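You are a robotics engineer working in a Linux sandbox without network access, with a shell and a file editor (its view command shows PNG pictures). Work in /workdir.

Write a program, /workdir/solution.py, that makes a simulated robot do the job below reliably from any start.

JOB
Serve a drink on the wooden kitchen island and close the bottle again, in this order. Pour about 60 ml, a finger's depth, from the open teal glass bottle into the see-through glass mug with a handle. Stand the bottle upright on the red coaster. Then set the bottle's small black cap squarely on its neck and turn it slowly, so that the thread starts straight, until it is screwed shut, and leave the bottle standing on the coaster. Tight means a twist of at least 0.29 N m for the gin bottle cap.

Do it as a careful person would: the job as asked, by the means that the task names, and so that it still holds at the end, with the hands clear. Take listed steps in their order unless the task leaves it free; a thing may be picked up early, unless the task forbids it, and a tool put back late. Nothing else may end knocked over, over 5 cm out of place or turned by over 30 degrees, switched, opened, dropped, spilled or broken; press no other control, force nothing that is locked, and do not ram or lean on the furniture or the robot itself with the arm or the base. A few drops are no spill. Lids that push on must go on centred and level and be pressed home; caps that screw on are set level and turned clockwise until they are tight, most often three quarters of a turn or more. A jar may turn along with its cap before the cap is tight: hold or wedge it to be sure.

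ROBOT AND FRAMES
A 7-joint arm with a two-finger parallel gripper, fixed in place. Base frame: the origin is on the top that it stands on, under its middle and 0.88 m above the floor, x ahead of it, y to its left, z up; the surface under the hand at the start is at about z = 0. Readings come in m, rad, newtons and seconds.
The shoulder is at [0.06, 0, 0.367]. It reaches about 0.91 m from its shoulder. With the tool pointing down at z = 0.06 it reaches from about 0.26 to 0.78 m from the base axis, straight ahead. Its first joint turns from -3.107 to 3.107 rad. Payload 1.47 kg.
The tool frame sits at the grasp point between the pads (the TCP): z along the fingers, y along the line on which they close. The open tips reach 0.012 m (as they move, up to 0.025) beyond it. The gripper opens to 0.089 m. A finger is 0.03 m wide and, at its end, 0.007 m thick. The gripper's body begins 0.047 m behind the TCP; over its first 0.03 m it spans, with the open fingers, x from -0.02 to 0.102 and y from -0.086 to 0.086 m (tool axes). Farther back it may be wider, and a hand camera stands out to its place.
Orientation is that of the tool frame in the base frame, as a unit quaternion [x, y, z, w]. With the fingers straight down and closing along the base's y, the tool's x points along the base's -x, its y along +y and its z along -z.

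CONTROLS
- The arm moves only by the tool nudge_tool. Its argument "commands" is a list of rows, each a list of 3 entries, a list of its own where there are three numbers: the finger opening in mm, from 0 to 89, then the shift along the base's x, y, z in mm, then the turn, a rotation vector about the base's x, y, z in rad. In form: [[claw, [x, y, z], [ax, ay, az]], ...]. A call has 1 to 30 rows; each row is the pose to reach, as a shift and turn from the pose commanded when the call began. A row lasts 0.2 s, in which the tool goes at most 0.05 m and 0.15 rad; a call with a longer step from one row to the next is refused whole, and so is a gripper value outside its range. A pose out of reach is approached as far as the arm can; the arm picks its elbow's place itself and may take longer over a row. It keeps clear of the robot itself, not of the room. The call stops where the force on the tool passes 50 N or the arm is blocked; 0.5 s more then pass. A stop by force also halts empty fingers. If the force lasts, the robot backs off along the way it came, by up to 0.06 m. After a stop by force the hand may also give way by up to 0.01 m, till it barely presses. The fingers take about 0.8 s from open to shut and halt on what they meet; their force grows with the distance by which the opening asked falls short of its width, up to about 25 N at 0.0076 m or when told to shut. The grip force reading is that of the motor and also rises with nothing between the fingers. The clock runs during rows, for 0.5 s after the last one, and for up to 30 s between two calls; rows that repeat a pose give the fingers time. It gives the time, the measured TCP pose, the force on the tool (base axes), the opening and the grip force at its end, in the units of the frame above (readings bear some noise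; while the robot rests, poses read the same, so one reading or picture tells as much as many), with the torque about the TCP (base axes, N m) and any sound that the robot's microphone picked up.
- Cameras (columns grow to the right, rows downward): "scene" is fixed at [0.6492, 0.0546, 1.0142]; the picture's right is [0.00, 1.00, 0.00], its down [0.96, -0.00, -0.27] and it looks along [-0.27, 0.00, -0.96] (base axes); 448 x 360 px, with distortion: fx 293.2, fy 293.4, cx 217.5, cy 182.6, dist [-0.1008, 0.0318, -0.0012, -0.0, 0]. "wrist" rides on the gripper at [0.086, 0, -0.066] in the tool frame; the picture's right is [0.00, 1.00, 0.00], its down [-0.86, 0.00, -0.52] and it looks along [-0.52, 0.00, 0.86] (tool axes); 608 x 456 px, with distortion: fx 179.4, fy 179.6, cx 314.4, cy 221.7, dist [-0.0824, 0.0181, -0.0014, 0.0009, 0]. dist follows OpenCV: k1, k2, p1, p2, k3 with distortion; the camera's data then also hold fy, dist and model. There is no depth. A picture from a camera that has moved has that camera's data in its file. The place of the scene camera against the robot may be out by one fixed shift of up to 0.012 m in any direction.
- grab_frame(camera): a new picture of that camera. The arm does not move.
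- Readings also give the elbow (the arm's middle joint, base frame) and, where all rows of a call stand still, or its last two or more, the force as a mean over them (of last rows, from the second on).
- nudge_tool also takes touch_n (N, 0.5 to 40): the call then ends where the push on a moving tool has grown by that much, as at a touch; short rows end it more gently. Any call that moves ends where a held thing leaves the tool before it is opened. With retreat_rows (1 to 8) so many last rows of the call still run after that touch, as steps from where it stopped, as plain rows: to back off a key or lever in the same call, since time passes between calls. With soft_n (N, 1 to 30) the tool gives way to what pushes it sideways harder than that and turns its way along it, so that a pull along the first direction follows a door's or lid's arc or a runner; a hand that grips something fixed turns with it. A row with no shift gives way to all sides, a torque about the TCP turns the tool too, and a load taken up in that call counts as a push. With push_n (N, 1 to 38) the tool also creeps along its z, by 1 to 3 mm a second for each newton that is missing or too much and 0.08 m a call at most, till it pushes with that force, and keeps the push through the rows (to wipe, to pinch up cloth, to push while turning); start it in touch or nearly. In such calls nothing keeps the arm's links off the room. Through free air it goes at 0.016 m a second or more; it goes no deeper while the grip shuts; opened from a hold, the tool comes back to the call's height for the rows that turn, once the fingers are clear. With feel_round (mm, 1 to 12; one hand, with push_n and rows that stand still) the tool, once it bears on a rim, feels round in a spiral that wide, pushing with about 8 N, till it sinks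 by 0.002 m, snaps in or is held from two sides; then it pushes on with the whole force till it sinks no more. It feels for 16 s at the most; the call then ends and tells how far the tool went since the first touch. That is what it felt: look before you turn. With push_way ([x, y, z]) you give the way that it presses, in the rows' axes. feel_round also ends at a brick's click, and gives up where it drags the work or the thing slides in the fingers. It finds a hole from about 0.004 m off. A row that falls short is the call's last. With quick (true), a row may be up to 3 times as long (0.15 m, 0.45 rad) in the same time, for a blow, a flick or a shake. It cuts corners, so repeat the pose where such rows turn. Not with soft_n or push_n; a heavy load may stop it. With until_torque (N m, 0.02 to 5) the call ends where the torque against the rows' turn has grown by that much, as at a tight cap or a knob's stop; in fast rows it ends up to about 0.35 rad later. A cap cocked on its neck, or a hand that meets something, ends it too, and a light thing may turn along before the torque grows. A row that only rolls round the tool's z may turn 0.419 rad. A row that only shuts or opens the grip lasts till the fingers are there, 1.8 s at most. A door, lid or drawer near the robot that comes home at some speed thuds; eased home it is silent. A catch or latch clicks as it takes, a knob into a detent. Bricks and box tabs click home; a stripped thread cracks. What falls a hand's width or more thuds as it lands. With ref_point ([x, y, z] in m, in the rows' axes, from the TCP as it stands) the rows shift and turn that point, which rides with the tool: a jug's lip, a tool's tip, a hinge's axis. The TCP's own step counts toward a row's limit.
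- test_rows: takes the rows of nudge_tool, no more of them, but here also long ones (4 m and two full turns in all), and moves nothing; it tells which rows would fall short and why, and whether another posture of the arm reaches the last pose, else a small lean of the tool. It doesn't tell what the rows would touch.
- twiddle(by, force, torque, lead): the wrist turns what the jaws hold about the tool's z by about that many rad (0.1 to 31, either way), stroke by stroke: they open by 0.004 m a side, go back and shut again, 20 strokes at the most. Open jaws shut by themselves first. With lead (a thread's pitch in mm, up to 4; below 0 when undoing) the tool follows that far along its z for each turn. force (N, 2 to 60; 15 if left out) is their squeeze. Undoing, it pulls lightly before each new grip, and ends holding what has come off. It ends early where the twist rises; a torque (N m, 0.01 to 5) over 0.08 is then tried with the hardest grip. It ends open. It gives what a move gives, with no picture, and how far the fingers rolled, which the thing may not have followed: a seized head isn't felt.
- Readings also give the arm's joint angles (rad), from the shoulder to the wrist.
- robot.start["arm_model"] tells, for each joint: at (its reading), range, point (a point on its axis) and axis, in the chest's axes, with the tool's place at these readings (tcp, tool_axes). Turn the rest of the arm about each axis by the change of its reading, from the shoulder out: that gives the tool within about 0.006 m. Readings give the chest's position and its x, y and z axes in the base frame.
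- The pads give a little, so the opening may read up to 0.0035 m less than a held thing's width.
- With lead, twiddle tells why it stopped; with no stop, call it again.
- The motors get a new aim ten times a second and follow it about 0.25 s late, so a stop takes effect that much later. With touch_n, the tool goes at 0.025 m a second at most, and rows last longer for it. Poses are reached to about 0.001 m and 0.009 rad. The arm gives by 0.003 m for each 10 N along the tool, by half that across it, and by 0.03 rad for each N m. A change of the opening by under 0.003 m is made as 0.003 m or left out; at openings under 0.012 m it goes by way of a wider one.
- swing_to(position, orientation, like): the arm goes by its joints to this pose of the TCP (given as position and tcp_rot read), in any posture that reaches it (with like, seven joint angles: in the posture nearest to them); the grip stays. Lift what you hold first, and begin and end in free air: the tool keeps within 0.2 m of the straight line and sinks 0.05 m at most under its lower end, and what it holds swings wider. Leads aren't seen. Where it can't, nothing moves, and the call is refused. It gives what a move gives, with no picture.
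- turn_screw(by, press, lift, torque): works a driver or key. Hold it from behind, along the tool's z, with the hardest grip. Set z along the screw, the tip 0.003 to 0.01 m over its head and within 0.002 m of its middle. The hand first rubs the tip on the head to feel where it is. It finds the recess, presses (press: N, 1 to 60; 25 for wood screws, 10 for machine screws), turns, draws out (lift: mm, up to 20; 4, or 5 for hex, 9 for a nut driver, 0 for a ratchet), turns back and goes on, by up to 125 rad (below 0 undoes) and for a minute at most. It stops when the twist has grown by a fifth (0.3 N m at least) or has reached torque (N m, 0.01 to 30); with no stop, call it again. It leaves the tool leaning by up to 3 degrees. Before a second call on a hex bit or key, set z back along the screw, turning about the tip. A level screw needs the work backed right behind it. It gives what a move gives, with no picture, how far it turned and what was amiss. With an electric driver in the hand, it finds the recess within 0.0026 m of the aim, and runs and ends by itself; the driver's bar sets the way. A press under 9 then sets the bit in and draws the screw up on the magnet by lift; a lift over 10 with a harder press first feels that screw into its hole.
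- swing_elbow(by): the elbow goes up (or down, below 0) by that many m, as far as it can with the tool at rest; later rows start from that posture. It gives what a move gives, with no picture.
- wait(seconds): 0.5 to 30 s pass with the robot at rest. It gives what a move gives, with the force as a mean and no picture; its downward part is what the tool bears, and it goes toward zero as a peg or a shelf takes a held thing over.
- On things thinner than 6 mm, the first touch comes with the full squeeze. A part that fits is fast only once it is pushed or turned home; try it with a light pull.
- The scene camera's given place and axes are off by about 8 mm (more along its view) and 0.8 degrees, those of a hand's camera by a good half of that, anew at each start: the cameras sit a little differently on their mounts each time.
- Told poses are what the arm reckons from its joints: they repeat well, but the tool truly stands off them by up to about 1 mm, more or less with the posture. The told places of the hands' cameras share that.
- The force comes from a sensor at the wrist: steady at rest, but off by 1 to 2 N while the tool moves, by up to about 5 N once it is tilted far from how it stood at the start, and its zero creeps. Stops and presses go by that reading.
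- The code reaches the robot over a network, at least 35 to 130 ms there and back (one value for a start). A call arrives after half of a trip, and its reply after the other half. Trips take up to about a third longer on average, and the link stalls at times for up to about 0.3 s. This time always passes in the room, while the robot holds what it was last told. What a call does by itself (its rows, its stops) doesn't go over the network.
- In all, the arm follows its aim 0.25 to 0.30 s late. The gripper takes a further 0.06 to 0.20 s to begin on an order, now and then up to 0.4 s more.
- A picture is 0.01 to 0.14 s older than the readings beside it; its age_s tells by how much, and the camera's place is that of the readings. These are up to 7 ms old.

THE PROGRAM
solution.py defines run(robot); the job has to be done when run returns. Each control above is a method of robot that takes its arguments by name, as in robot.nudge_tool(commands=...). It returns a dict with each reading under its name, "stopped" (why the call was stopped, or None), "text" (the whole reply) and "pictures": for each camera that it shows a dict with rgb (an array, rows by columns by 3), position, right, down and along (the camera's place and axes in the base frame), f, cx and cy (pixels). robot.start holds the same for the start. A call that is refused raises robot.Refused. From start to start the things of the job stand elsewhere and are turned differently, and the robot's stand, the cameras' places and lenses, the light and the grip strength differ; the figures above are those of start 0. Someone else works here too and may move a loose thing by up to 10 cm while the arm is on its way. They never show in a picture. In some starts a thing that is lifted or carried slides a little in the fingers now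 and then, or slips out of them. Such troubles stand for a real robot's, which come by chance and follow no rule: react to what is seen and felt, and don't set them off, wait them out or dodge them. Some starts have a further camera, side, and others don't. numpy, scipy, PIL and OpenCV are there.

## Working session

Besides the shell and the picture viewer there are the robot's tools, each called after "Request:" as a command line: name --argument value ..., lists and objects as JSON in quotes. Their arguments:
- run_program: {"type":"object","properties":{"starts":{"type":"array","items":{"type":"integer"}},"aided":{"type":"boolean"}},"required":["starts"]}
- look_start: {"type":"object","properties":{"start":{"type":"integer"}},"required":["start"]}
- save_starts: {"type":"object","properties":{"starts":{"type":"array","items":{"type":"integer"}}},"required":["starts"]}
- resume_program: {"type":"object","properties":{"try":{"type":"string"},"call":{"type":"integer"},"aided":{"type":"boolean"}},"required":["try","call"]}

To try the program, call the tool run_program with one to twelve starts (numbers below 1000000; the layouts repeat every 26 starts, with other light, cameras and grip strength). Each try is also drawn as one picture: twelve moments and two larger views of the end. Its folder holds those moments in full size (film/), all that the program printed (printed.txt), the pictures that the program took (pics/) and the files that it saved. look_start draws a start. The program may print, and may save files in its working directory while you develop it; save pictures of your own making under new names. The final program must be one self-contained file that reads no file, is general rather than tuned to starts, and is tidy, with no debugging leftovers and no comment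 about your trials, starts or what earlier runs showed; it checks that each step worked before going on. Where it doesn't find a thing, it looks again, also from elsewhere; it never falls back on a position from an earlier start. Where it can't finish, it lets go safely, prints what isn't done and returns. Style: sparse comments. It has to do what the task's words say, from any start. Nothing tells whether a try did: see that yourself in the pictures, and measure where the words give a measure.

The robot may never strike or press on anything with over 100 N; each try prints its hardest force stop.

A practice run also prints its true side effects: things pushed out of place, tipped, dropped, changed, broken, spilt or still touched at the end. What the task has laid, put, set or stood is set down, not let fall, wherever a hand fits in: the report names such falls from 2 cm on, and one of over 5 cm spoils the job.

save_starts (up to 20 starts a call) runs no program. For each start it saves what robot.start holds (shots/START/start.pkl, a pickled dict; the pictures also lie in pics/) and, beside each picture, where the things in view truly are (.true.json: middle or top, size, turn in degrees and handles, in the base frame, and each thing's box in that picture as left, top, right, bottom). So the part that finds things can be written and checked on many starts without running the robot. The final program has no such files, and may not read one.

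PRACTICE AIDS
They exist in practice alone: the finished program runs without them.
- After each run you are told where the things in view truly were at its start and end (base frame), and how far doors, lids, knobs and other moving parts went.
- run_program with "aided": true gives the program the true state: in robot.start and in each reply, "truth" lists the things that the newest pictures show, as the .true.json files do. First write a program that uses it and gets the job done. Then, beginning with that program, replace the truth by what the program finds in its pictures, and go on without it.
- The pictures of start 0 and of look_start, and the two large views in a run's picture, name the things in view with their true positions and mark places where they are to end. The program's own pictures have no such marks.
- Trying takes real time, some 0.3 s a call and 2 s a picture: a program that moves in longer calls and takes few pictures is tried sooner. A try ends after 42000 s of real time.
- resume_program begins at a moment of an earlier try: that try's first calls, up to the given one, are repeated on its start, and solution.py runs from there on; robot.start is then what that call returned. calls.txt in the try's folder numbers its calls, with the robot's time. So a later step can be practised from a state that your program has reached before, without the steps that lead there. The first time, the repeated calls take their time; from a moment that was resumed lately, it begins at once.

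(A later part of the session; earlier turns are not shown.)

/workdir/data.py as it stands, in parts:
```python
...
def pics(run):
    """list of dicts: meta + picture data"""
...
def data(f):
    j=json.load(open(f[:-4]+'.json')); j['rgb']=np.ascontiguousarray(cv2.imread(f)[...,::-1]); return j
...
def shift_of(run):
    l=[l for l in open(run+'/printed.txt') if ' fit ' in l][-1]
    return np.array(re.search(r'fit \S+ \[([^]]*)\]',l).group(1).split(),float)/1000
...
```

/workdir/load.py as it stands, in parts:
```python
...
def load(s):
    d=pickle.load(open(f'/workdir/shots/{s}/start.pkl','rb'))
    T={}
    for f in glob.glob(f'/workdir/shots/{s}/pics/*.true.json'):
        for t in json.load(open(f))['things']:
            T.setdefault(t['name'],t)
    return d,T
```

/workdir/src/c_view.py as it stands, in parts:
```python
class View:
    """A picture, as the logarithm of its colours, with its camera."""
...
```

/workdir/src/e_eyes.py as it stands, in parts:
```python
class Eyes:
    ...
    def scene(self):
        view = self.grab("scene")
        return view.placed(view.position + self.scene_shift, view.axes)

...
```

```bash
cd /workdir; for s in 98 99 100 101 102 103 104 105; do echo "--- $s"; grep -E "MOVED|Trouble|Not done|Traceback" runs/036_start$s/printed.txt | cut -c1-160; done; grep -v '^$' runs/036_start104/printed.txt | cut -c1-260 | head -90
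```

```text
--- 98
MOVED coaster [-0.021  0.091] skip 0
MOVED cap [0.073 0.036] skip 0
Trouble: the bottle slid in the fingers
Trouble: the bottle is off the middle of the coaster
--- 99
MOVED coaster [-0.089  0.   ] skip 0
MOVED cap [-0.007  0.066] skip 0
MOVED mug [-0.019 -0.05 ] skip 0
Trouble: the bottle slid in the fingers
Trouble: the bottle slid in the fingers
--- 100
MOVED bottle [ 0.056 -0.062] skip 1
MOVED coaster [-0.001  0.065] skip 0
MOVED mug [ 0.006 -0.099] skip 1
--- 101
MOVED mug [ 0.08 -0.04] skip 1
MOVED cap [0.073 0.025] skip 0
MOVED bottle [-0.04  -0.052] skip 0
--- 102
MOVED coaster [-0.051 -0.004] skip 0
MOVED cap [0.072 0.039] skip 0
MOVED mug [0.057 0.003] skip 1
--- 103
MOVED mug [0.017 0.086] skip 1
MOVED bottle [0.003 0.071] skip 0
MOVED cap [0.002 0.08 ] skip 0
--- 104
MOVED coaster [-0.045  0.026] skip 0
MOVED mug [0.035 0.048] skip 0
MOVED bottle [-0.03   0.084] skip 0
Trouble: the bottle is off the middle of the coaster
Trouble: the bottle was not grasped
Trouble: the bottle is not where it was
Trouble: the bottle is not where it was
Trouble: the bottle is not where it was
Trouble: the bottle is not where it was
Not done: stand the bottle on the coaster; set the cap on; screw the cap shut
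--- 105
MOVED cap [ 0.059 -0.078] skip 0
MOVED mug [0.064 0.038] skip 0
MOVED coaster [0.049 0.04 ] skip 0
== survey
grab keys ['stopped', 'text', 'taken', 'truth', 'pictures']
 #3 swing 3.9 [0.4001, 0.2166, 0.4] F [-0.9, 3.6, 1.5] T [-0.16, 0.0, -0.1] w 0.0888 g 0.1 q [0.76, 0.0, 0.25, 1.99, -0.74, 1.68, 2.23]  B[0.638, 0.043, 0.122] y-86.0 t0 M[0.376, 0.108, 0.05] y84.0 t0 C[0.507, -0.016, 0.003] y-93.0 t0 
 #5 swing 6.5 [0.6193, 0.2167, 0.4001] F [-1.0, 3.7, 1.4] T [-0.18, -0.02, -0.09] w 0.0888 g 0.1 q [0.68, 0.5, 0.02, 1.35, -0.88, 1.56, 1.94]  
  > survey coaster [ 0.508  -0.0131] 0.78 [0.79 0.79 0.75] err [1.  2.9] 0.1s fit 0 [-3.2  2.3  3.1]
  > survey coaster [ 0.5066 -0.0311] 0.82 [0.82] err [ -0.4 -15.1] 0.0s fit 0 [-3.2  2.3  3.1]
  > survey bottle [0.6393 0.0418] 0.54 [0.37 0.6  0.06 0.63] err [ 1.3 -1.2] 0.5s fit 0 [-3.2  2.3  3.1]
  > survey cap [0.767 0.032] 0.71 [0.46 0.72 0.75 0.65]  0.3s fit 0 [-3.2  2.3  3.1]
  > survey mug [0.3767 0.0933] 0.88 [0.84 0.93 0.38 0.86] err [2.2 0.2] 0.3s fit 0 [-3.2  2.3  3.1]
MOVED coaster [-0.045  0.026] skip 0
MOVED mug [0.035 0.048] skip 0
MOVED bottle [-0.03   0.084] skip 0
== take_bottle
 #8 swing 10.4 [0.6238, 0.1213, 0.3597] F [-1.5, 6.6, 2.5] T [0.37, 0.1, -0.05] w 0.0888 g 0.1 q [0.7, 0.74, -0.05, 1.46, -1.3, 1.86, 2.23]  K[0.77, 0.03, 0.012] y0.0 t0 
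  > _refind2 bottle [0.6396 0.0416] 0.65 [0.65] err [ 1.6 -1.4] 0.1s fit 0 [-3.2  2.3  3.1]
  > _refind2 mug [0.3788 0.0932] 0.93 [0.93] err [4.3 0.1] 0.0s fit 0 [-3.2  2.3  3.1]
 #10 swing 12.4 [0.5787, 0.1979, 0.3601] F [-1.7, 6.1, 2.5] T [0.37, 0.14, -0.09] w 0.0888 g 0.1 q [0.83, 0.72, -0.0, 1.49, -1.28, 1.93, 2.26]  
  > _refind2 bottle [0.6396 0.0416] 0.63 [0.63] err [ 1.6 -1.4] 0.1s fit 0 [-3.2  2.3  3.1]
  > _refind2 mug [0.3788 0.0932] 0.92 [0.92] err [4.3 0.1] 0.0s fit 0 [-3.2  2.3  3.1]
 #12 nudge 15.6 [0.5773, 0.2023, 0.1175] F [-1.4, 6.3, 2.6] T [0.38, 0.13, -0.14] w 0.0888 g 0.0 q [0.83, 1.28, -0.02, 1.19, -1.19, 1.83, 2.52]  
  > _refind2 bottle [0.6384 0.0448] 0.51 [0.51] err [0.4 1.8] 0.1s fit 0 [-3.2  2.3  3.1]
 #14 nudge 17.7 [0.609, 0.119, 0.118] F [-1.6, 6.0, 2.6] T [0.39, 0.15, -0.1] w 0.0888 g 0.1 q [0.71, 1.18, -0.06, 1.4, -1.27, 1.7, 2.59]  
  > _refind2 bottle [0.6376 0.0448] 0.41 [0.42] err [-0.4  1.8] 0.1s fit 0 [-3.2  2.3  3.3]
 #16 nudge 19.4 [0.6182, 0.096, 0.1184] F [-1.5, 6.0, 2.6] T [0.39, 0.14, -0.12] w 0.0888 g 0.1 q [0.68, 1.16, -0.08, 1.44, -1.3, 1.66, 2.6]  
 #17 nudge 22.1 [0.6379, 0.0446, 0.1175] F [-1.3, 6.1, 2.5] T [0.37, 0.14, -0.15] w 0.0888 g 0.0 q [0.62, 1.14, -0.13, 1.5, -1.35, 1.57, 2.62]  
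 #18 nudge 24.9 [0.6371, 0.0451, 0.1172] F [-0.83, 6.09, 2.67] T [0.38, 0.13, -0.11] w 0.081 g 28.1 q [0.62, 1.14, -0.13, 1.5, -1.35, 1.57, 2.62]  
  > ring [99.9  0.   3.6]
 #20 nudge 27.1 [0.6379, 0.0447, 0.1394] F [-1.6, 6.5, -4.2] T [0.37, 0.13, -0.13] w 0.081 g 27.9 q [0.62, 1.08, -0.13, 1.54, -1.35, 1.57, 2.6]  B[0.639, 0.042, 0.144] y-86.0 t0 in[5, 0, 3] 
  > ring [99.9  0.   3.6]
== pour
 #22 nudge 29.7 [0.6378, 0.0444, 0.2701] F [-1.6, 6.1, -4.4] T [0.35, 0.12, -0.11] w 0.081 g 27.4 q [0.64, 0.75, -0.14, 1.72, -1.39, 1.6, 2.46]  B[0.639, 0.042, 0.274] y-86.0 t0 in[4, 0, 3] 
  > ring [100.2  -0.    4.4]
 #24 nudge 35.2 [0.3431, 0.2307, 0.2399] F [-0.8, 7.0, -3.9] T [0.3, -0.35, 0.64] w 0.081 g 28.2 q [0.8, 1.07, 0.09, 1.16, -0.32, 2.48, 2.06]  B[0.345, 0.227, 0.242] y-132.0 t52 in[4, -1, 2] 
  > ring [99.9  0.   3.3]
  > _refind2 mug [0.3748 0.0932] 0.67 [0.6  0.73] err [0.3 0.1] 0.1s fit 0 [-3.2  2.3  3.3]
 #28 nudge 37.7 [0.3132, 0.2022, 0.2395] F [0.0, 5.9, -4.8] T [0.03, -0.32, 0.76] w 0.081 g 27.8 q [0.63, 0.94, -0.03, 1.39, 0.1, 2.38, 2.3]  B[0.313, 0.198, 0.242] y-160.0 t51 in[4, 0, 2] 
 #29 nudge 39.6 [0.3126, 0.2012, 0.1647] F [-0.2, 5.7, -4.8] T [0.02, -0.31, 0.76] w 0.081 g 27.5 q [0.63, 1.11, -0.03, 1.32, 0.1, 2.28, 2.28]  B[0.312, 0.197, 0.167] y-160.0 t52 in[4, 0, 3] 
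  > _refind2 mug [0.3782 0.0932] 0.51 [0.13 0.88] err [3.7 0.1] 0.1s fit 0 [-3.2  2.3  3.3]
  > ring [99.6  0.   2.4]
== meter
 #33 nudge 43.5 [0.306, 0.218, 0.1253] F [0.1, 5.9, -4.6] T [0.07, -0.33, 0.75] w 0.0807 g 27.5 q [0.52, 1.24, 0.17, 1.22, 0.04, 2.25, 1.77]  B[0.306, 0.213, 0.125] y-149.0 t89 in[4, 0, 3] 
  > ring [100.4  -0.    5.1]
 #35 wait 44.8 [0.3061, 0.218, 0.1253] F [0.04, 5.92, -4.71] T [0.05, -0.32, 0.74] w 0.0807 g 27.5 q [0.52, 1.24, 0.16, 1.22, 0.04, 2.25, 1.77]  
  > flow 0.003 onset 95.94 +- 2.73
 #36 wait 45.9 [0.3061, 0.218, 0.1253] F [0.0, 5.91, -4.67] T [0.07, -0.35, 0.76] w 0.0807 g 27.6 q [0.52, 1.24, 0.17, 1.22, 0.04, 2.25, 1.77]  
  > flow 0.008 onset 95.39 +- 3.31
 #37 wait 47.0 [0.3061, 0.218, 0.1253] F [0.02, 5.9, -4.68] T [0.05, -0.32, 0.76] w 0.0807 g 27.7 q [0.52, 1.24, 0.17, 1.22, 0.04, 2.25, 1.77]  
  > flow 0.001 onset 95.99 +- 2.56
 #38 nudge 48.0 [0.3089, 0.2185, 0.1323] F [0.0, 5.8, -4.8] T [0.07, -0.29, 0.76] w 0.0807 g 27.7 q [0.5, 1.23, 0.18, 1.22, 0.04, 2.26, 1.72]  B[0.309, 0.214, 0.132] y-149.0 t93 in[4, 0, 2] 
 #39 wait 49.1 [0.309, 0.2185, 0.1322] F [-0.1, 5.88, -4.82] T [0.07, -0.29, 0.77] w 0.0807 g 28.0 q [0.5, 1.23, 0.18, 1.22, 0.04, 2.26, 1.72]  
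  > flow 0.004 onset 96.12 +- 2.41
 #40 wait 50.1 [0.3089, 0.2185, 0.1322] F [-0.1, 5.91, -4.76] T [0.06, -0.29, 0.78] w 0.0807 g 27.4 q [0.5, 1.23, 0.18, 1.22, 0.04, 2.26, 1.72]  
  > flow 0.126 onset 91.79 +- 2.28
 #41 wait 51.2 [0.3089, 0.2185, 0.1322] F [-0.07, 5.92, -4.75] T [0.07, -0.31, 0.77] w 0.0807 g 27.4 q [0.5, 1.23, 0.18, 1.22, 0.04, 2.26, 1.72]  
  > flow 0.057 onset 94.07 +- 2.92
 #42 nudge 52.2 [0.3094, 0.2181, 0.1382] F [-0.1, 6.0, -4.6] T [0.11, -0.3, 0.79] w 0.0807 g 27.6 q [0.5, 1.22, 0.2, 1.23, 0.03, 2.27, 1.68]  B[0.309, 0.213, 0.138] y-147.0 t96 in[4, 0, 3] 
 #43 wait 53.3 [0.3094, 0.2181, 0.1381] F [-0.08, 5.95, -4.61] T [0.1, -0.31, 0.75] w 0.0807 g 27.6 q [0.5, 1.22, 0.2, 1.23, 0.03, 2.27, 1.68]  
  > flow 0.192 onset 93.78 +- 2.83
 #44 wait 54.4 [0.3094, 0.2181, 0.1381] F [-0.07, 5.95, -4.57] T [0.1, -0.31, 0.78] w 0.0807 g 27.7 q [0.5, 1.22, 0.2, 1.23, 0.03, 2.27, 1.68]  
  > flow 0.087 onset 94.64 +- 1.25
 #45 wait 55.5 [0.3094, 0.2181, 0.1381] F [-0.06, 6.0, -4.55] T [0.1, -0.32, 0.78] w 0.0807 g 27.3 q [0.5, 1.22, 0.2, 1.23, 0.03, 2.27, 1.68]  
  > flow 0.101 onset 94.63 +- 0.92
 #46 nudge 56.5 [0.3097, 0.2161, 0.145] F [-0.3, 6.0, -4.9] T [0.1, -0.25, 0.81] w 0.0807 g 28.0 q [0.48, 1.2, 0.22, 1.24, 0.03, 2.28, 1.64]  B[0.31, 0.212, 0.144] y-147.0 t99 in[4, 0, 2] 
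 #47 wait 57.6 [0.3099, 0.2162, 0.145] F [-0.29, 6.08, -4.76] T [0.09, -0.26, 0.82] w 0.0807 g 27.8 q [0.48, 1.2, 0.22, 1.24, 0.03, 2.28, 1.64]  
  > flow 0.300 onset 95.00 +- 1.50
 #48 wait 58.7 [0.3098, 0.2162, 0.145] F [-0.3, 6.08, -4.67] T [0.1, -0.26, 0.82] w 0.0807 g 27.6 q [0.48, 1.2, 0.22, 1.24, 0.03, 2.28, 1.64]  
  > flow 0.368 onset 94.99 +- 0.56
 #49 wait 59.8 [0.3098, 0.2162, 0.145] F [-0.29, 6.09, -4.58] T [0.08, -0.25, 0.82] w 0.0807 g 27.8 q [0.48, 1.2, 0.22, 1.24, 0.03, 2.28, 1.64]  
  > flow 0.469 onset 94.79 +- 0.42
 #50 wait 60.8 [0.3098, 0.2162, 0.145] F [-0.27, 6.09, -4.54] T [0.08, -0.25, 0.81] w 0.0807 g 27.4 q [0.48, 1.2, 0.22, 1.24, 0.03, 2.28, 1.64]  
  > flow 0.499 onset 94.91 +- 0.44
 #51 wait 61.9 [0.3098, 0.2161, 0.145] F [-0.29, 6.1, -4.49] T [0.08, -0.25, 0.82] w 0.0807 g 27.6 q [0.48, 1.2, 0.22, 1.24, 0.03, 2.28, 1.64]  
  > flow 0.546 onset 94.89 +- 0.42
  poured 0.5461070006675706 weight 6.7
 #52 nudge 64.3 [0.3168, 0.205, 0.1627] F [-0.3, 6.0, -4.1] T [0.06, -0.34, 0.8] w 0.0807 g 27.7 q [0.63, 1.14, -0.03, 1.27, 0.1, 2.3, 2.26]  B[0.317, 0.201, 0.165] y-160.0 t53 in[4, 0, 2] 
== stand_bottle
  > ring [100.4  -0.    5.2]
 #54 nudge 66.6 [0.3167, 0.2049, 0.2692] F [-0.7, 5.8, -4.5] T [0.03, -0.28, 0.8] w 0.0807 g 28.1 q [0.64, 0.9, -0.05, 1.37, 0.11, 2.44, 2.26]  B[0.316, 0.201, 0.272] y-160.0 t53 in[4, 0, 3] 
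 #55 nudge 71.0 [0.5469, 0.0615, 0.2695] F [-1.6, 7.2, -3.5] T [0.42, 0.03, 0.17] w 0.0807 g 27.4 q [0.72, 0.77, -0.13, 1.67, -1.08, 1.86, 2.48]  B[0.547, 0.059, 0.273] y-103.0 t0 in[4, 0, 2] 
  > _refind2 coaster [ 0.5074 -0.0128] 0.65 [0.66] err [0.4 3.2] 0.0s fit 0 [-3.2  2.3  3.3]
  > ring [100.   0.   4.]
 #58 nudge 74.4 [0.5522, -0.0352, 0.1624] F [-1.3, 7.1, -3.9] T [0.37, 0.03, 0.12] w 0.0807 g 27.3 q [0.6, 0.93, -0.18, 1.76, -1.14, 1.63, 2.67]  B[0.553, -0.038, 0.167] y-103.0 t0 in[5, -1, 3] 
  > ring [100.   0.   4.]
 #60 nudge 75.7 [0.5534, -0.0354, 0.1531] F [-1.3, 7.2, -3.4] T [0.45, 0.03, 0.12] w 0.0807 g 28.0 q [0.6, 0.97, -0.19, 1.74, -1.14, 1.63, 2.68]  B[0.554, -0.038, 0.157] y-103.0 t1 in[4, 0, 3] 
 #61 nudge 78.3 [0.5536, -0.0347, 0.1233] F [-1.4, 7.2, -1.9] T [0.38, 0.05, 0.16] w 0.0807 g 27.4 q [0.57, 1.04, -0.16, 1.68, -1.14, 1.63, 2.7]  B[0.554, -0.037, 0.128] y-103.0 t0 in[5, 0, 2] stopped in row 10: the force on the tool changed by as much as was 
 #62 nudge 79.5 [0.5537, -0.0347, 0.1234] F [-1.12, 7.24, 2.12] T [0.43, 0.02, 0.13] w 0.0888 g 0.0 q [0.57, 1.04, -0.16, 1.68, -1.14, 1.63, 2.7]  B[0.557, -0.037, 0.127] y-103.0 t2 in[4, -3, 3] 
 #63 nudge 81.3 [0.5489, 0.0255, 0.1234] F [-1.3, 7.1, 2.6] T [0.4, 0.02, 0.12] w 0.0888 g 0.1 q [0.65, 1.09, -0.12, 1.56, -1.06, 1.72, 2.67]  B[0.576, -0.038, 0.125] y-100.0 t10 
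 #64 nudge 82.9 [0.5418, 0.1349, 0.124] F [-1.4, 7.0, 2.5] T [0.4, 0.03, 0.14] w 0.0888 g 0.1 q [0.78, 1.26, -0.09, 1.22, -0.96, 1.92, 2.56]  
  > _refind2 bottle [ 0.6014 -0.1396] 0.28 [0.28] err [  25.4 -101.6] 0.1s fit 0 [-3.2  2.3  3.1]
  > g coaster [ 0.5098 -0.0131] 0.80 [0.81] err [2.8 2.9] 0.0s fit 0 [-3.2  2.3  3.1]
```

View /workdir/runs/036_start104/film.png

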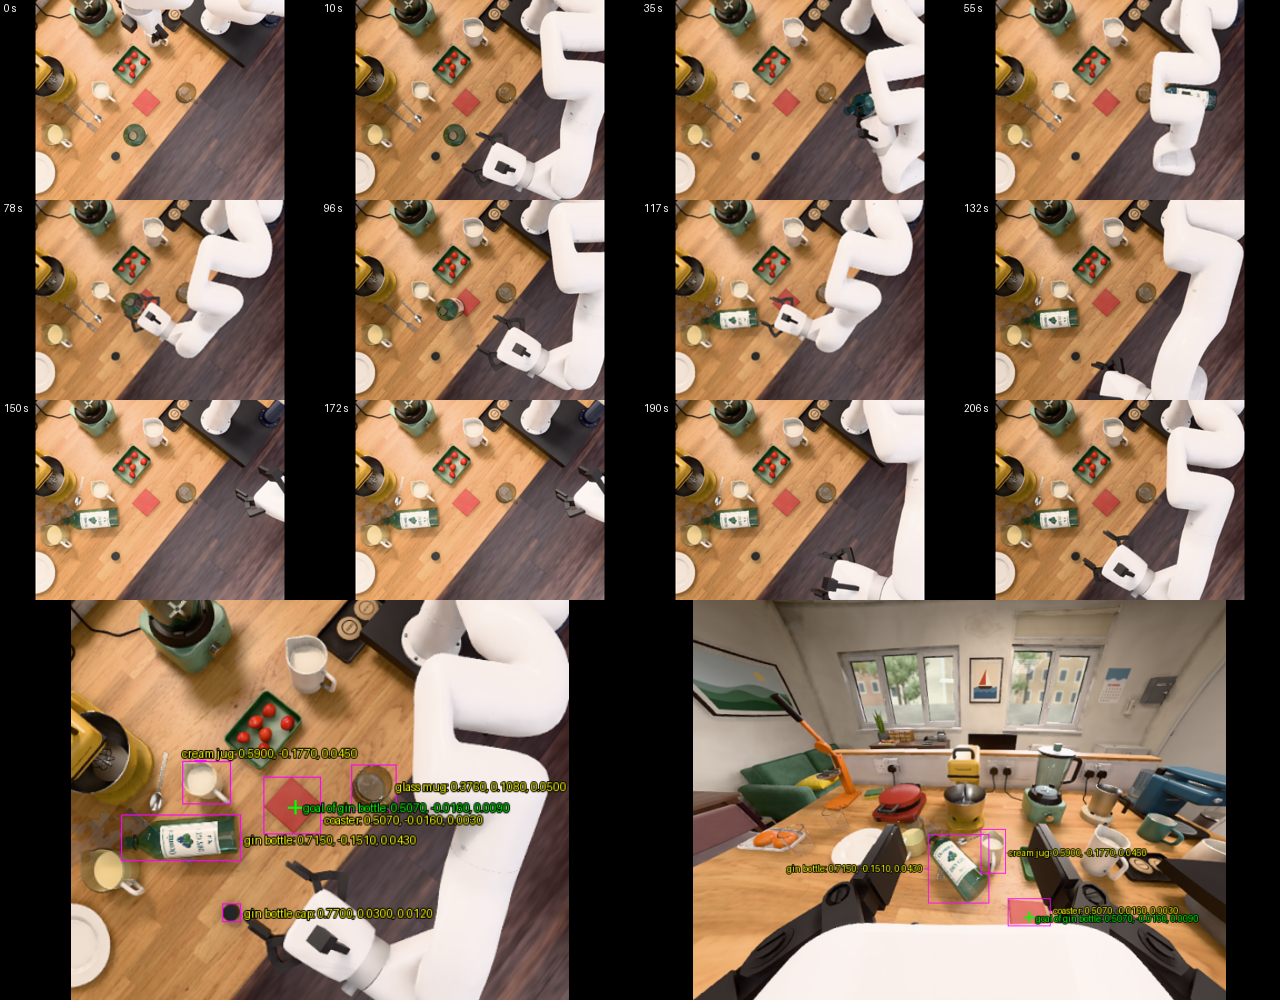

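```bash
cd /workdir; for r in runs/03[0-46]_*; do awk -v r=$r '/== stand_bottle/{f=1} f&&/ coaster \[/{print r, $0; f=0}' $r/printed.txt | sed 's/fit 0.*//' | cut -c6-130; done | sort -t']' -k2,2 | head -50; grep -v '^$' runs/036_start98/printed.txt | awk '/== stand_bottle/{f=1} f' | cut -c1-200 | grep -v nudge | head -30
```

```text
030_start61   > survey coaster [0.5137 0.1114] 0.56 [0.   0.84 0.84] err [1.7 3.4] 0.1s 
030_start66   > stand_bottle coaster [ 0.4901 -0.0558] 0.56 [0.56] err [ 3.1 -6.8] 0.0s 
031_start72   > stand_bottle coaster [ 0.3698 -0.2702] 0.57 [0.58] err [-1.2 -6.2] 0.0s 
034_start92   > stand_bottle coaster [ 0.4888 -0.0547] 0.59 [0.59] err [ 1.8 -5.7] 0.0s 
030_start64   > stand_bottle coaster [ 0.5109 -0.0701] 0.62 [0.62] err [  6.9 -20.1] 0.0s 
034_start90   > stand_bottle coaster [ 0.506  -0.0514] 0.64 [0.65] err [ 2.  -1.4] 0.0s 
036_start104   > _refind2 coaster [ 0.5074 -0.0128] 0.65 [0.66] err [0.4 3.2] 0.0s 
031_start71   > stand_bottle coaster [ 0.3708 -0.0537] 0.68 [0.68] err [ 1.8 -4.7] 0.0s 
031_start71   > stand_bottle coaster [ 0.3706 -0.0585] 0.69 [0.69] err [ 1.6 -9.5] 0.0s 
036_start100   > _refind2 coaster [0.4897 0.0721] 0.72 [0.72] err [0.7 5.1] 0.0s 
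036_start98   > _refind2 coaster [ 0.3737 -0.2604] 0.76 [0.77] err [2.7 3.6] 0.0s 
036_start98   > _refind2 coaster [ 0.3731 -0.261 ] 0.77 [0.77] err [2.1 3. ] 0.0s 
036_start102   > _refind2 coaster [0.493  0.0232] 0.77 [0.78] err [1.  3.2] 0.0s 
034_start94   > stand_bottle coaster [ 0.6379 -0.025 ] 0.81 [0.81] err [-0.1 -0. ] 0.0s 
030_start62   > stand_bottle coaster [ 0.5053 -0.0212] 0.81 [0.82] err [ 5.3 -1.2] 0.0s 
031_start69   > stand_bottle coaster [ 0.4077 -0.0283] 0.81 [0.82] err [-0.3  5.7] 0.0s 
034_start91   > stand_bottle coaster [ 0.5108 -0.0133] 0.81 [0.82] err [0.8 0.7] 0.0s 
031_start68   > stand_bottle coaster [ 0.6382 -0.0226] 0.82 [0.82] err [0.2 2.4] 0.0s 
030_start62   > stand_bottle coaster [ 0.5045 -0.0222] 0.82 [0.83] err [ 4.5 -2.2] 0.0s 
036_start103   > _refind2 coaster [0.51   0.0071] 0.83 [0.83] err [ 5.  -2.9] 0.0s 
031_start74   > stand_bottle coaster [0.4943 0.0659] 0.83 [0.84] err [ 5.3 -1.1] 0.0s 
034_start96   > stand_bottle coaster [ 0.5229 -0.0241] 0.83 [0.84] err [-0.1 -0.1] 0.0s 
030_start63   > stand_bottle coaster [0.5248 0.0042] 0.84 [0.84] err [ 0.8 -6.8] 0.0s 
031_start74   > stand_bottle coaster [0.4951 0.0659] 0.84 [0.84] err [ 6.1 -1.1] 0.0s 
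034_start93   > stand_bottle coaster [ 0.2906 -0.2052] 0.84 [0.85] err [ 0.6 -0.2] 0.0s 
033_start83   > stand_bottle coaster [0.508  0.0417] 0.85 [0.86] err [0.  0.7] 0.0s 
034_start87   > stand_bottle coaster [0.5139 0.1089] 0.85 [0.86] err [1.9 0.9] 0.0s 
036_start101   > _refind2 coaster [0.2705 0.358 ] 0.85 [0.86] err [0.5 2. ] 0.0s 
033_start85   > stand_bottle coaster [ 0.4878 -0.0359] 0.86 [0.86] err [ 1.8 -0.9] 0.0s 
036_start105   > _refind2 coaster [0.5132 0.1011] 0.86 [0.86] err [-0.8 -0.9] 0.0s 
031_start73   > stand_bottle coaster [ 0.5441 -0.0381] 0.86 [0.87] err [ 4.1 -0.1] 0.0s 
033_start84   > stand_bottle coaster [0.4641 0.0599] 0.86 [0.87] err [-1.9  0.9] 0.0s 
034_start95   > stand_bottle coaster [ 0.4128 -0.036 ] 0.86 [0.87] err [ 4.8 -2. ] 0.0s 
036_start99   > _refind2 coaster [ 0.5425 -0.036 ] 0.87 [0.87] err [2.5 2. ] 0.0s 
030_start61   > stand_bottle coaster [0.5138 0.1122] 0.87 [0.88] err [1.8 4.2] 0.0s 
030_start61   > stand_bottle coaster [0.5196 0.1128] 0.87 [0.88] err [1.6 3.8] 0.0s 
033_start80   > stand_bottle coaster [0.5178 0.0281] 0.87 [0.88] err [3.8 0.1] 0.0s 
034_start86   > stand_bottle coaster [0.5128 0.0752] 0.87 [0.88] err [-3.2 -1.8] 0.0s 
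031_start67   > stand_bottle coaster [ 0.2911 -0.2049] 0.88 [0.88] err [1.1 0.1] 0.0s 
033_start81   > stand_bottle coaster [0.4994 0.114 ] 0.88 [0.88] err [-2.6 -2. ] 0.0s 
031_start70   > stand_bottle coaster [ 0.5237 -0.021 ] 0.88 [0.89] err [0.7 3. ] 0.0s 
034_start97   > stand_bottle coaster [ 0.3722 -0.0468] 0.88 [0.89] err [3.2 2.2] 0.0s 
033_start82   > stand_bottle coaster [0.6631 0.0837] 0.89 [0.9] err [1.1 1.7] 0.0s 
034_start88   > stand_bottle coaster [ 0.5038 -0.019 ] 0.89 [0.9] err [3.8 1. ] 0.0s 
034_start89   > stand_bottle coaster [0.5237 0.0123] 0.89 [0.9] err [-0.3  1.3] 0.0s 
== stand_bottle
  > ring [85.2  0.   1.8]
  > _refind2 coaster [ 0.3737 -0.2604] 0.76 [0.77] err [2.7 3.6] 0.0s fit 0 [ 3.7  1.1 -2.9]
  > ring [84.9 -0.   3.4]
  > ring [84.9  0.   1.9]
  > _refind2 bottle [ 0.3638 -0.2734] 0.69 [0.69] err [-0.2 -1.4] 0.1s fit 0 [ 3.7  1.1 -2.9]
  > g coaster [ 0.3985 -0.266 ] 0.30 [0.3] err [27.5 -2. ] 0.0s fit 0 [ 3.7  1.1 -2.9]
Trouble: the bottle is off the middle of the coaster
== let_go
== survey
 #97 swing 119.1 [0.4477, -0.1146, 0.3998] F [-0.4, 0.0, -0.3] T [0.0, -0.03, 0.01] w 0.0889 g 0.1 q [-0.04, -0.04, 0.2, 2.05, -0.77, 1.62, 2.19]  
 #99 swing 120.7 [0.6055, -0.2682, 0.3996] F [-0.1, 0.3, -0.2] T [-0.04, -0.01, -0.01] w 0.0889 g 0.1 q [-0.18, 0.5, 0.04, 1.37, -0.9, 1.52, 1.91]  
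  > survey bottle [ 0.3616 -0.2728] 0.62 [0.69 0.25 0.7  0.46] err [-2.4 -0.8] 0.5s fit 0 [ 3.7  1.1 -2.9]
  > survey cap [ 0.5677 -0.5206] 0.70 [0.48 0.83 0.77 0.51] err [1.7 2.4] 0.3s fit 0 [ 3.7  1.1 -2.9]
  > survey mug [ 0.1424 -0.184 ] 0.62 [0.15 0.7  0.48 0.69] err [0.1 0.4] 0.3s fit 0 [ 3.7  1.1 -2.9]
== take_bottle
 #102 swing 123.5 [0.4716, -0.1427, 0.3599] F [-0.7, -0.3, -0.3] T [0.0, 0.03, 0.0] w 0.0889 g 0.1 q [0.18, 0.66, -0.05, 1.57, -0.95, 2.19, 2.43]  
  > _refind2 bottle [ 0.3638 -0.2663] 0.57 [0.57] err [-0.2  5.7] 0.1s fit 0 [ 3.7  1.1 -2.9]
  > _refind2 mug [ 0.1458 -0.1857] 0.71 [0.71] err [ 3.5 -1.3] 0.0s fit 0 [ 3.7  1.1 -2.9]
  > _refind2 bottle [ 0.3645 -0.2729] 0.62 [0.62] err [ 0.5 -0.9] 0.1s fit 0 [ 3.7  1.1 -2.9]
  > _refind2 bottle [ 0.3638 -0.2725] 0.56 [0.56] err [-0.2 -0.5] 0.1s fit 0 [ 3.7  1.1 -2.9]
  > ring [99.  -0.  -0.7]
  > ring [99.3 -0.   0.2]
== stand_bottle
  > ring [99.3 -0.   0.2]
  > _refind2 coaster [ 0.3731 -0.261 ] 0.77 [0.77] err [2.1 3. ] 0.0s fit 0 [ 3.7  1.1 -2.9]
  > ring [99.   0.  -0.7]
  > ring [99.   0.  -0.7]
  > _refind2 bottle [ 0.3738 -0.262 ] 0.67 [0.67] err [ 0.8 -1. ] 0.1s fit 0 [ 3.7  1.1 -2.9]
  > g coaster [ 0.3609 -0.3126] 0.27 [0.27] err [-10.1 -48.6] 0.0s fit 0 [ 3.7  1.1 -2.9]
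```

```bash
cd /workdir; cat data.py; python3 - <<'E'
from data import *
import glob,json
for r in sorted(glob.glob('runs/034*'))+sorted(glob.glob('runs/036*')):
    f=sorted(glob.glob(r+'/pics/*scene.json'))[0]; print(r[5:],np.round(json.load(open(f))['position'],2))
E
```

```text
import pickle,glob,json,cv2,numpy as np,os
def pics(run):
    """list of dicts: meta + picture data"""
    meta=pickle.load(open(run+'/meta.pkl','rb'))
    fs=sorted(f for f in glob.glob(run+'/pics/*.png') if not os.path.basename(f).startswith('000_'))
    assert len(fs)==len(meta),(run,len(fs),len(meta))
    for m,f in zip(meta,fs):
        assert f.endswith(m['cam']+'.png'),f
        m['file']=f
    return meta
def data(f):
    j=json.load(open(f[:-4]+'.json')); j['rgb']=np.ascontiguousarray(cv2.imread(f)[...,::-1]); return j
def sheet(ims,cols,out='view/m.png',labels=None):
    h=max(i.shape[0] for i in ims); w=max(i.shape[1] for i in ims)
    S=np.zeros((h*((len(ims)+cols-1)//cols),w*cols,3),np.uint8)
    for k,i in enumerate(ims):
        i=i.copy()
        if labels: cv2.putText(i,str(labels[k]),(3,13),0,0.45,(255,255,0),1)
        S[k//cols*h:k//cols*h+i.shape[0],k%cols*w:k%cols*w+i.shape[1]]=i
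    cv2.imwrite(out,S[...,::-1])
import re
def shift_of(run):
    l=[l for l in open(run+'/printed.txt') if ' fit ' in l][-1]
    return np.array(re.search(r'fit \S+ \[([^]]*)\]',l).group(1).split(),float)/1000
def true_view(View,m,run):
    from scipy.spatial.transform import Rotation
    v=View(data(m['file']))
    if m['cam']=='wrist':
        v.position=v.position+Rotation.from_quat(m['reading']['tcp_rot']).as_matrix()@shift_of(run)
    return v
034_start86 [0.58 0.08 1.42]
034_start87 [0.66 0.02 1.38]
034_start88 [0.51 0.08 1.44]
034_start89 [ 0.56 -0.01  1.09]
034_start90 [0.55 0.15 1.02]
034_start91 [ 0.6  -0.01  1.41]
034_start92 [0.62 0.13 1.01]
034_start93 [ 0.06 -0.63  0.61]
034_start94 [0.68 0.16 1.41]
034_start95 [0.41 0.08 1.06]
034_start96 [ 0.63 -0.    1.06]
034_start97 [0.69 0.   1.42]
036_start100 [ 0.62 -0.03  1.04]
036_start101 [0.42 0.45 1.04]
036_start102 [0.67 0.08 1.02]
036_start103 [0.64 0.03 1.04]
036_start104 [0.56 0.07 1.03]
036_start105 [ 0.58 -0.04  1.41]
036_start98 [ 0.65 -0.58  1.43]
036_start99 [0.77 0.13 1.41]
```

```bash
cd /workdir; grep -v '^$' runs/036_start98/printed.txt | grep -v -E "wait|> flow" | sed -E 's/ F \[[^]]*\] T \[[^]]*\]//; s/ q \[[^]]*\]//; s/fit 0.*//' | cut -c1-170 | sed -n 12,100p
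```

```text
== take_bottle
 #8 swing 8.5 [0.5693, -0.4572, 0.3598] w 0.0889 g 0.0  K[0.566, -0.523, 0.012] y-45.0 t0 
  > _refind2 bottle [ 0.5869 -0.6265] 0.74 [0.74] err [2.9 2.5] 0.1s 
  > _refind2 mug [ 0.1442 -0.1886] 0.74 [0.74] err [ 1.9 -4.2] 0.0s 
 #10 nudge 10.9 [0.5707, -0.4571, 0.1183] w 0.0889 g 0.1  
  > _refind2 bottle [ 0.584  -0.6306] 0.57 [0.57] err [ 0.  -1.6] 0.1s 
 #12 nudge 12.8 [0.5763, -0.5516, 0.1186] w 0.0889 g 0.1  
  > _refind2 bottle [ 0.5848 -0.6286] 0.48 [0.48] err [0.8 0.4] 0.1s 
 #14 nudge 14.3 [0.5797, -0.5737, 0.1165] w 0.0889 g 0.0  
 #15 nudge 15.3 [0.5796, -0.5734, 0.1185] w 0.0889 g 0.0  
 #16 nudge 18.2 [0.5848, -0.6289, 0.1185] w 0.0889 g 0.0  
 #17 nudge 20.2 [0.5845, -0.6289, 0.1186] w 0.0816 g 25.8  
  > ring [98.7 -0.   1.1]
 #19 nudge 22.6 [0.5852, -0.6301, 0.1404] w 0.0821 g 25.9  B[0.585, -0.629, 0.122] y136.0 t0 in[-18, 0, -1] 
  > ring [77. -0.  3.]
Trouble: the bottle slid in the fingers
== let_go
  > ring [77.3  0.   0.4]
 #22 nudge 24.4 [0.5848, -0.63, 0.1403] w 0.0816 g 25.1  B[0.584, -0.629, 0.122] y136.0 t0 in[-18, 1, -1] stopped in row 3: the force on the tool changed by as much as wa
 #23 nudge 25.6 [0.5852, -0.6291, 0.1401] w 0.0889 g 0.1  
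 #24 nudge 27.6 [0.579, -0.5695, 0.1405] w 0.0889 g 0.1  
 #25 nudge 29.0 [0.5689, -0.4593, 0.1398] w 0.0889 g 0.1  
 #26 nudge 30.0 [0.5688, -0.4596, 0.1396] w 0.0889 g 0.1  
 #27 nudge 32.0 [0.5692, -0.4591, 0.3602] w 0.0889 g 0.0  
 #28 nudge 33.0 [0.5693, -0.4592, 0.3599] w 0.0889 g 0.0  
== survey
 #30 swing 35.7 [0.4483, -0.1137, 0.4009] w 0.0889 g 0.1  
 #32 swing 37.5 [0.6052, -0.2685, 0.4004] w 0.0889 g 0.0  
  > survey coaster [ 0.3739 -0.2618] 0.50 [0.   0.87 0.62] err [2.9 2.2] 0.1s 
 #35 swing 39.5 [0.3764, -0.044, 0.3998] w 0.0889 g 0.0  
  > survey coaster [ 0.3731 -0.261 ] 0.79 [0.   0.87 0.62 0.88] err [2.1 3. ] 0.2s 
  > survey coaster [ 0.3725 -0.2637] 0.77 [0.77] err [1.5 0.3] 0.0s 
  > survey bottle [ 0.5846 -0.6233] 0.76 [0.39 0.81 0.64 0.77 0.72] err [0.6 5.7] 0.7s 
  > survey cap [ 0.5661 -0.5206] 0.84 [0.   0.86 0.75 0.91 0.45] err [0.1 2.4] 0.4s 
  > survey mug [ 0.142  -0.1836] 0.74 [0.   0.73 0.52 0.75 0.73] err [-0.3  0.7] 0.4s 
== take_bottle
 #38 swing 44.1 [0.568, -0.4543, 0.3599] w 0.0889 g 0.0  
  > _refind2 bottle [ 0.5869 -0.6239] 0.73 [0.73] err [2.9 5.1] 0.1s 
  > _refind2 mug [ 0.1448 -0.1863] 0.75 [0.75] err [ 2.4 -1.9] 0.0s 
 #40 nudge 46.5 [0.5708, -0.4545, 0.1178] w 0.0889 g 0.0  
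  > _refind2 bottle [ 0.5839 -0.6294] 0.58 [0.58] err [-0.1 -0.4] 0.1s 
 #42 nudge 48.0 [0.5766, -0.5499, 0.1185] w 0.0889 g 0.1  
  > _refind2 bottle [ 0.5854 -0.6291] 0.51 [0.51] err [ 1.4 -0.1] 0.1s 
 #44 nudge 49.1 [0.5796, -0.5744, 0.1174] w 0.0889 g 0.0  
 #45 nudge 51.9 [0.5854, -0.6287, 0.1186] w 0.0889 g 0.0  
 #46 nudge 53.3 [0.5846, -0.629, 0.1185] w 0.0816 g 25.6  B[0.585, -0.63, 0.122] y136.0 t0 in[3, 0, 1] 
  > ring [98.2 -0.   0. ]
 #48 nudge 56.0 [0.5864, -0.6289, 0.1376] w 0.0816 g 25.8  B[0.586, -0.63, 0.141] y137.0 t1 in[3, 1, 1] 
  > ring [98.5 -0.   1. ]
== pour
 #50 nudge 58.4 [0.5868, -0.6291, 0.2702] w 0.0803 g 23.3  B[0.587, -0.63, 0.265] y140.0 t5 in[-5, 0, 1] 
  > ring [88.9 -0.   0.6]
 #52 nudge 65.0 [0.2864, -0.147, 0.2422] w 0.0803 g 22.9  B[0.286, -0.142, 0.237] y30.0 t48 in[-7, -1, 1] 
 #53 nudge 67.0 [0.2651, -0.1117, 0.2404] w 0.0803 g 24.0  B[0.266, -0.104, 0.233] y22.0 t51 in[-11, -1, 1] 
  > ring [85.2  0.  -1.8]
  > _refind2 mug [ 0.1446 -0.1833] 0.62 [0.53 0.71] err [2.2 1.1] 0.1s 
 #57 nudge 70.6 [0.2275, -0.1063, 0.2393] w 0.0803 g 23.0  B[0.233, -0.101, 0.232] y-13.0 t52 in[-11, -1, 0] 
 #58 nudge 72.4 [0.2274, -0.1052, 0.165] w 0.0803 g 22.8  B[0.233, -0.1, 0.158] y-13.0 t52 in[-10, -1, 0] 
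  > _refind2 mug [ 0.1414 -0.1814] 0.32 [0.31 0.33] err [-0.9  3. ] 0.1s 
  > ring [85.6  0.  -1. ]
== meter
 #62 nudge 76.2 [0.2395, -0.0957, 0.1245] w 0.0803 g 23.7  B[0.247, -0.089, 0.124] y-41.0 t89 in[-10, 0, 0] 
  > ring [85.1  0.   1.4]
 #67 nudge 80.6 [0.2403, -0.0979, 0.1313] w 0.0803 g 23.4  B[0.248, -0.091, 0.131] y-45.0 t93 in[-10, -1, 0] 
 #71 nudge 84.7 [0.2393, -0.0986, 0.1381] w 0.0803 g 23.4  B[0.247, -0.092, 0.139] y-49.0 t97 in[-10, 0, 0] 
 #75 nudge 88.9 [0.2383, -0.1004, 0.143] w 0.0803 g 23.3  B[0.246, -0.093, 0.144] y-51.0 t99 in[-11, -1, 0] 
  poured 0.48844694465990907 weight 6.7
 #78 nudge 94.0 [0.2309, -0.1071, 0.1623] w 0.0803 g 23.2  B[0.237, -0.101, 0.156] y-14.0 t54 in[-11, 0, 0] 
== stand_bottle
  > ring [85.2  0.   1.8]
 #80 nudge 96.4 [0.2314, -0.107, 0.2831] w 0.0803 g 22.6  B[0.237, -0.101, 0.276] y-14.0 t53 in[-11, -1, 1] 
 #81 nudge 102.2 [0.4379, -0.1843, 0.2825] w 0.0803 g 23.7  B[0.438, -0.185, 0.272] y94.0 t5 in[-10, -1, 0] 
  > _refind2 coaster [ 0.3737 -0.2604] 0.76 [0.77] err [2.7 3.6] 0.0s 
  > ring [84.9 -0.   3.4]
 #84 nudge 105.5 [0.3735, -0.2609, 0.1779] w 0.0803 g 23.1  B[0.373, -0.262, 0.167] y94.0 t8 in[-11, 0, 1] 
  > ring [84.9  0.   1.9]
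 #86 nudge 106.7 [0.3735, -0.2607, 0.1682] w 0.0803 g 23.2  B[0.373, -0.262, 0.157] y94.0 t7 in[-11, 0, 1] 
 #87 nudge 108.8 [0.3735, -0.2604, 0.1472] w 0.0803 g 23.5  B[0.373, -0.261, 0.13] y94.0 t7 in[-17, 0, 0] stopped in row 8: the force on the tool changed by as much as wa
 #88 nudge 110.0 [0.3735, -0.2604, 0.1472] w 0.0889 g 0.0  B[0.363, -0.274, 0.128] y94.0 t1 in[-20, -1, 17] 
 #89 nudge 111.8 [0.4121, -0.2141, 0.1471] w 0.0889 g 0.3  B[0.364, -0.272, 0.128] y94.0 t0 
 #90 nudge 113.2 [0.484, -0.1308, 0.147] w 0.0889 g 0.0  
  > _refind2 bottle [ 0.3638 -0.2734] 0.69 [0.69] err [-0.2 -1.4] 0.1s 
  > g coaster [ 0.3985 -0.266 ] 0.30 [0.3] err [27.5 -2. ] 0.0s 
Trouble: the bottle is off the middle of the coaster
== let_go
 #93 nudge 114.4 [0.4839, -0.1313, 0.1472] w 0.0889 g 0.0  
 #94 nudge 116.4 [0.4841, -0.1313, 0.3605] w 0.0889 g 0.1  
 #95 nudge 117.4 [0.4842, -0.1313, 0.3601] w 0.0889 g 0.1  
== survey
```

```bash
cd /workdir; cat > t_pitch.py <<'E'
from data import *
import sys
for f in 'a_geo b_arm c_view d_shapes'.split(): exec(open('src/%s.py'%f).read())
D=[]
for run in sorted(glob.glob('runs/02[1-8]_*')+glob.glob('runs/03[0-46]_*')):
    try: P=pics(run); sh=shift_of(run)
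    except Exception as e: continue
    first=None
    for m in P:
        if 'held_ring' not in m['stack'][:4]: continue
        R=Rotation.from_quat(m['reading']['tcp_rot']).as_matrix(); p=np.array(m['reading']['position']); B=m['truth'].get('gin bottle')
        if B is None: continue
        v=View(data(m['file'])); mount=R.T@(v.position-p)+sh; ma=R.T@v.axes
        c=R.T@(np.array(B['centre'])-p); tooltilt=np.degrees(np.arccos(min(1,R[2,0])))
        D.append(dict(run=run[5:],file=m['file'],mount=mount,ma=ma,c=c,tilt=B['tilt'],tooltilt=tooltilt,pitch=np.degrees(np.arcsin(R[2,2])),first=m['stack'][3]=='take_bottle' ,stack=m['stack'][3:5]))
pickle.dump(D,open('pitch.pkl','wb'))
print(len(D))
for d in D:
    if d['tooltilt']<6 and abs(d['tilt']-d['tooltilt'])>1.6: print(d['run'],d['file'][-14:],np.round(d['c']*1000),d['tilt'],round(d['pitch'],1),d['stack'])
E
python3 t_pitch.py
```

```text
734
021_start0 /083_wrist.png [-4.  0.  0.] 2 -0.3 ['_held', 'check_hold']
023_start10 /080_wrist.png [-9. -1. -1.] 2 -0.3 ['_held', 'check_hold']
023_start23 /072_wrist.png [-6.  0.  1.] 3 -0.4 ['_held', 'check_hold']
023_start23 /074_wrist.png [-6.  0.  0.] 3 -0.7 ['_held', 'check_hold']
023_start32 /082_wrist.png [-6. -1. -0.] 3 -0.1 ['_held', 'check_hold']
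026_start50 /123_wrist.png [-14.   0.  -0.] 4 -0.1 ['_held', 'check_hold']
026_start50 /125_wrist.png [-14.   0.  -0.] 10 5.7 ['_held', 'check_hold']
026_start53 /056_wrist.png [-1. -0.  1.] 4 0.0 ['_held', 'check_hold']
026_start53 /092_wrist.png [-4. -0. -0.] 4 -0.3 ['_held', 'check_hold']
026_start53 /094_wrist.png [-5. -0. -0.] 0 -4.1 ['_held', 'check_hold']
026_start59 /063_wrist.png [-9. -0.  2.] 4 -0.1 ['_held', 'check_hold']
026_start59 /065_wrist.png [-9.  0.  1.] 1 -5.2 ['_held', 'check_hold']
030_start61 /087_wrist.png [-1. -0. -1.] 2 0.0 ['_held', 'check_hold']
030_start61 /115_wrist.png [ 0. -1.  0.] 4 -0.1 ['_held', 'check_hold']
030_start63 /085_wrist.png [ 1. -1. -3.] 2 -0.1 ['_held', 'check_hold']
030_start63 /087_wrist.png [-0. -1. -3.] 3 1.2 ['_held', 'check_hold']
034_start88 /062_wrist.png [-2. -1.  0.] 6 3.1 ['_held', 'check_hold']
034_start89 /061_wrist.png [-23.  -1.  -4.] 4 -0.3 ['_held', 'check_hold']
034_start89 /063_wrist.png [-23.  -0.  -3.] 0 -4.6 ['_held', 'check_hold']
036_start98 /058_wrist.png [-5. -0.  1.] 5 -0.1 ['_held', 'check_hold']
036_start98 /097_wrist.png [-10.  -1.   0.] 6 0.0 ['_held', 'check_hold']
036_start98 /099_wrist.png [-11.  -0.   1.] 8 2.3 ['_held', 'check_hold']
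036_start99 /133_wrist.png [-3.  0. -0.] 2 -0.1 ['_held', 'check_hold']
```

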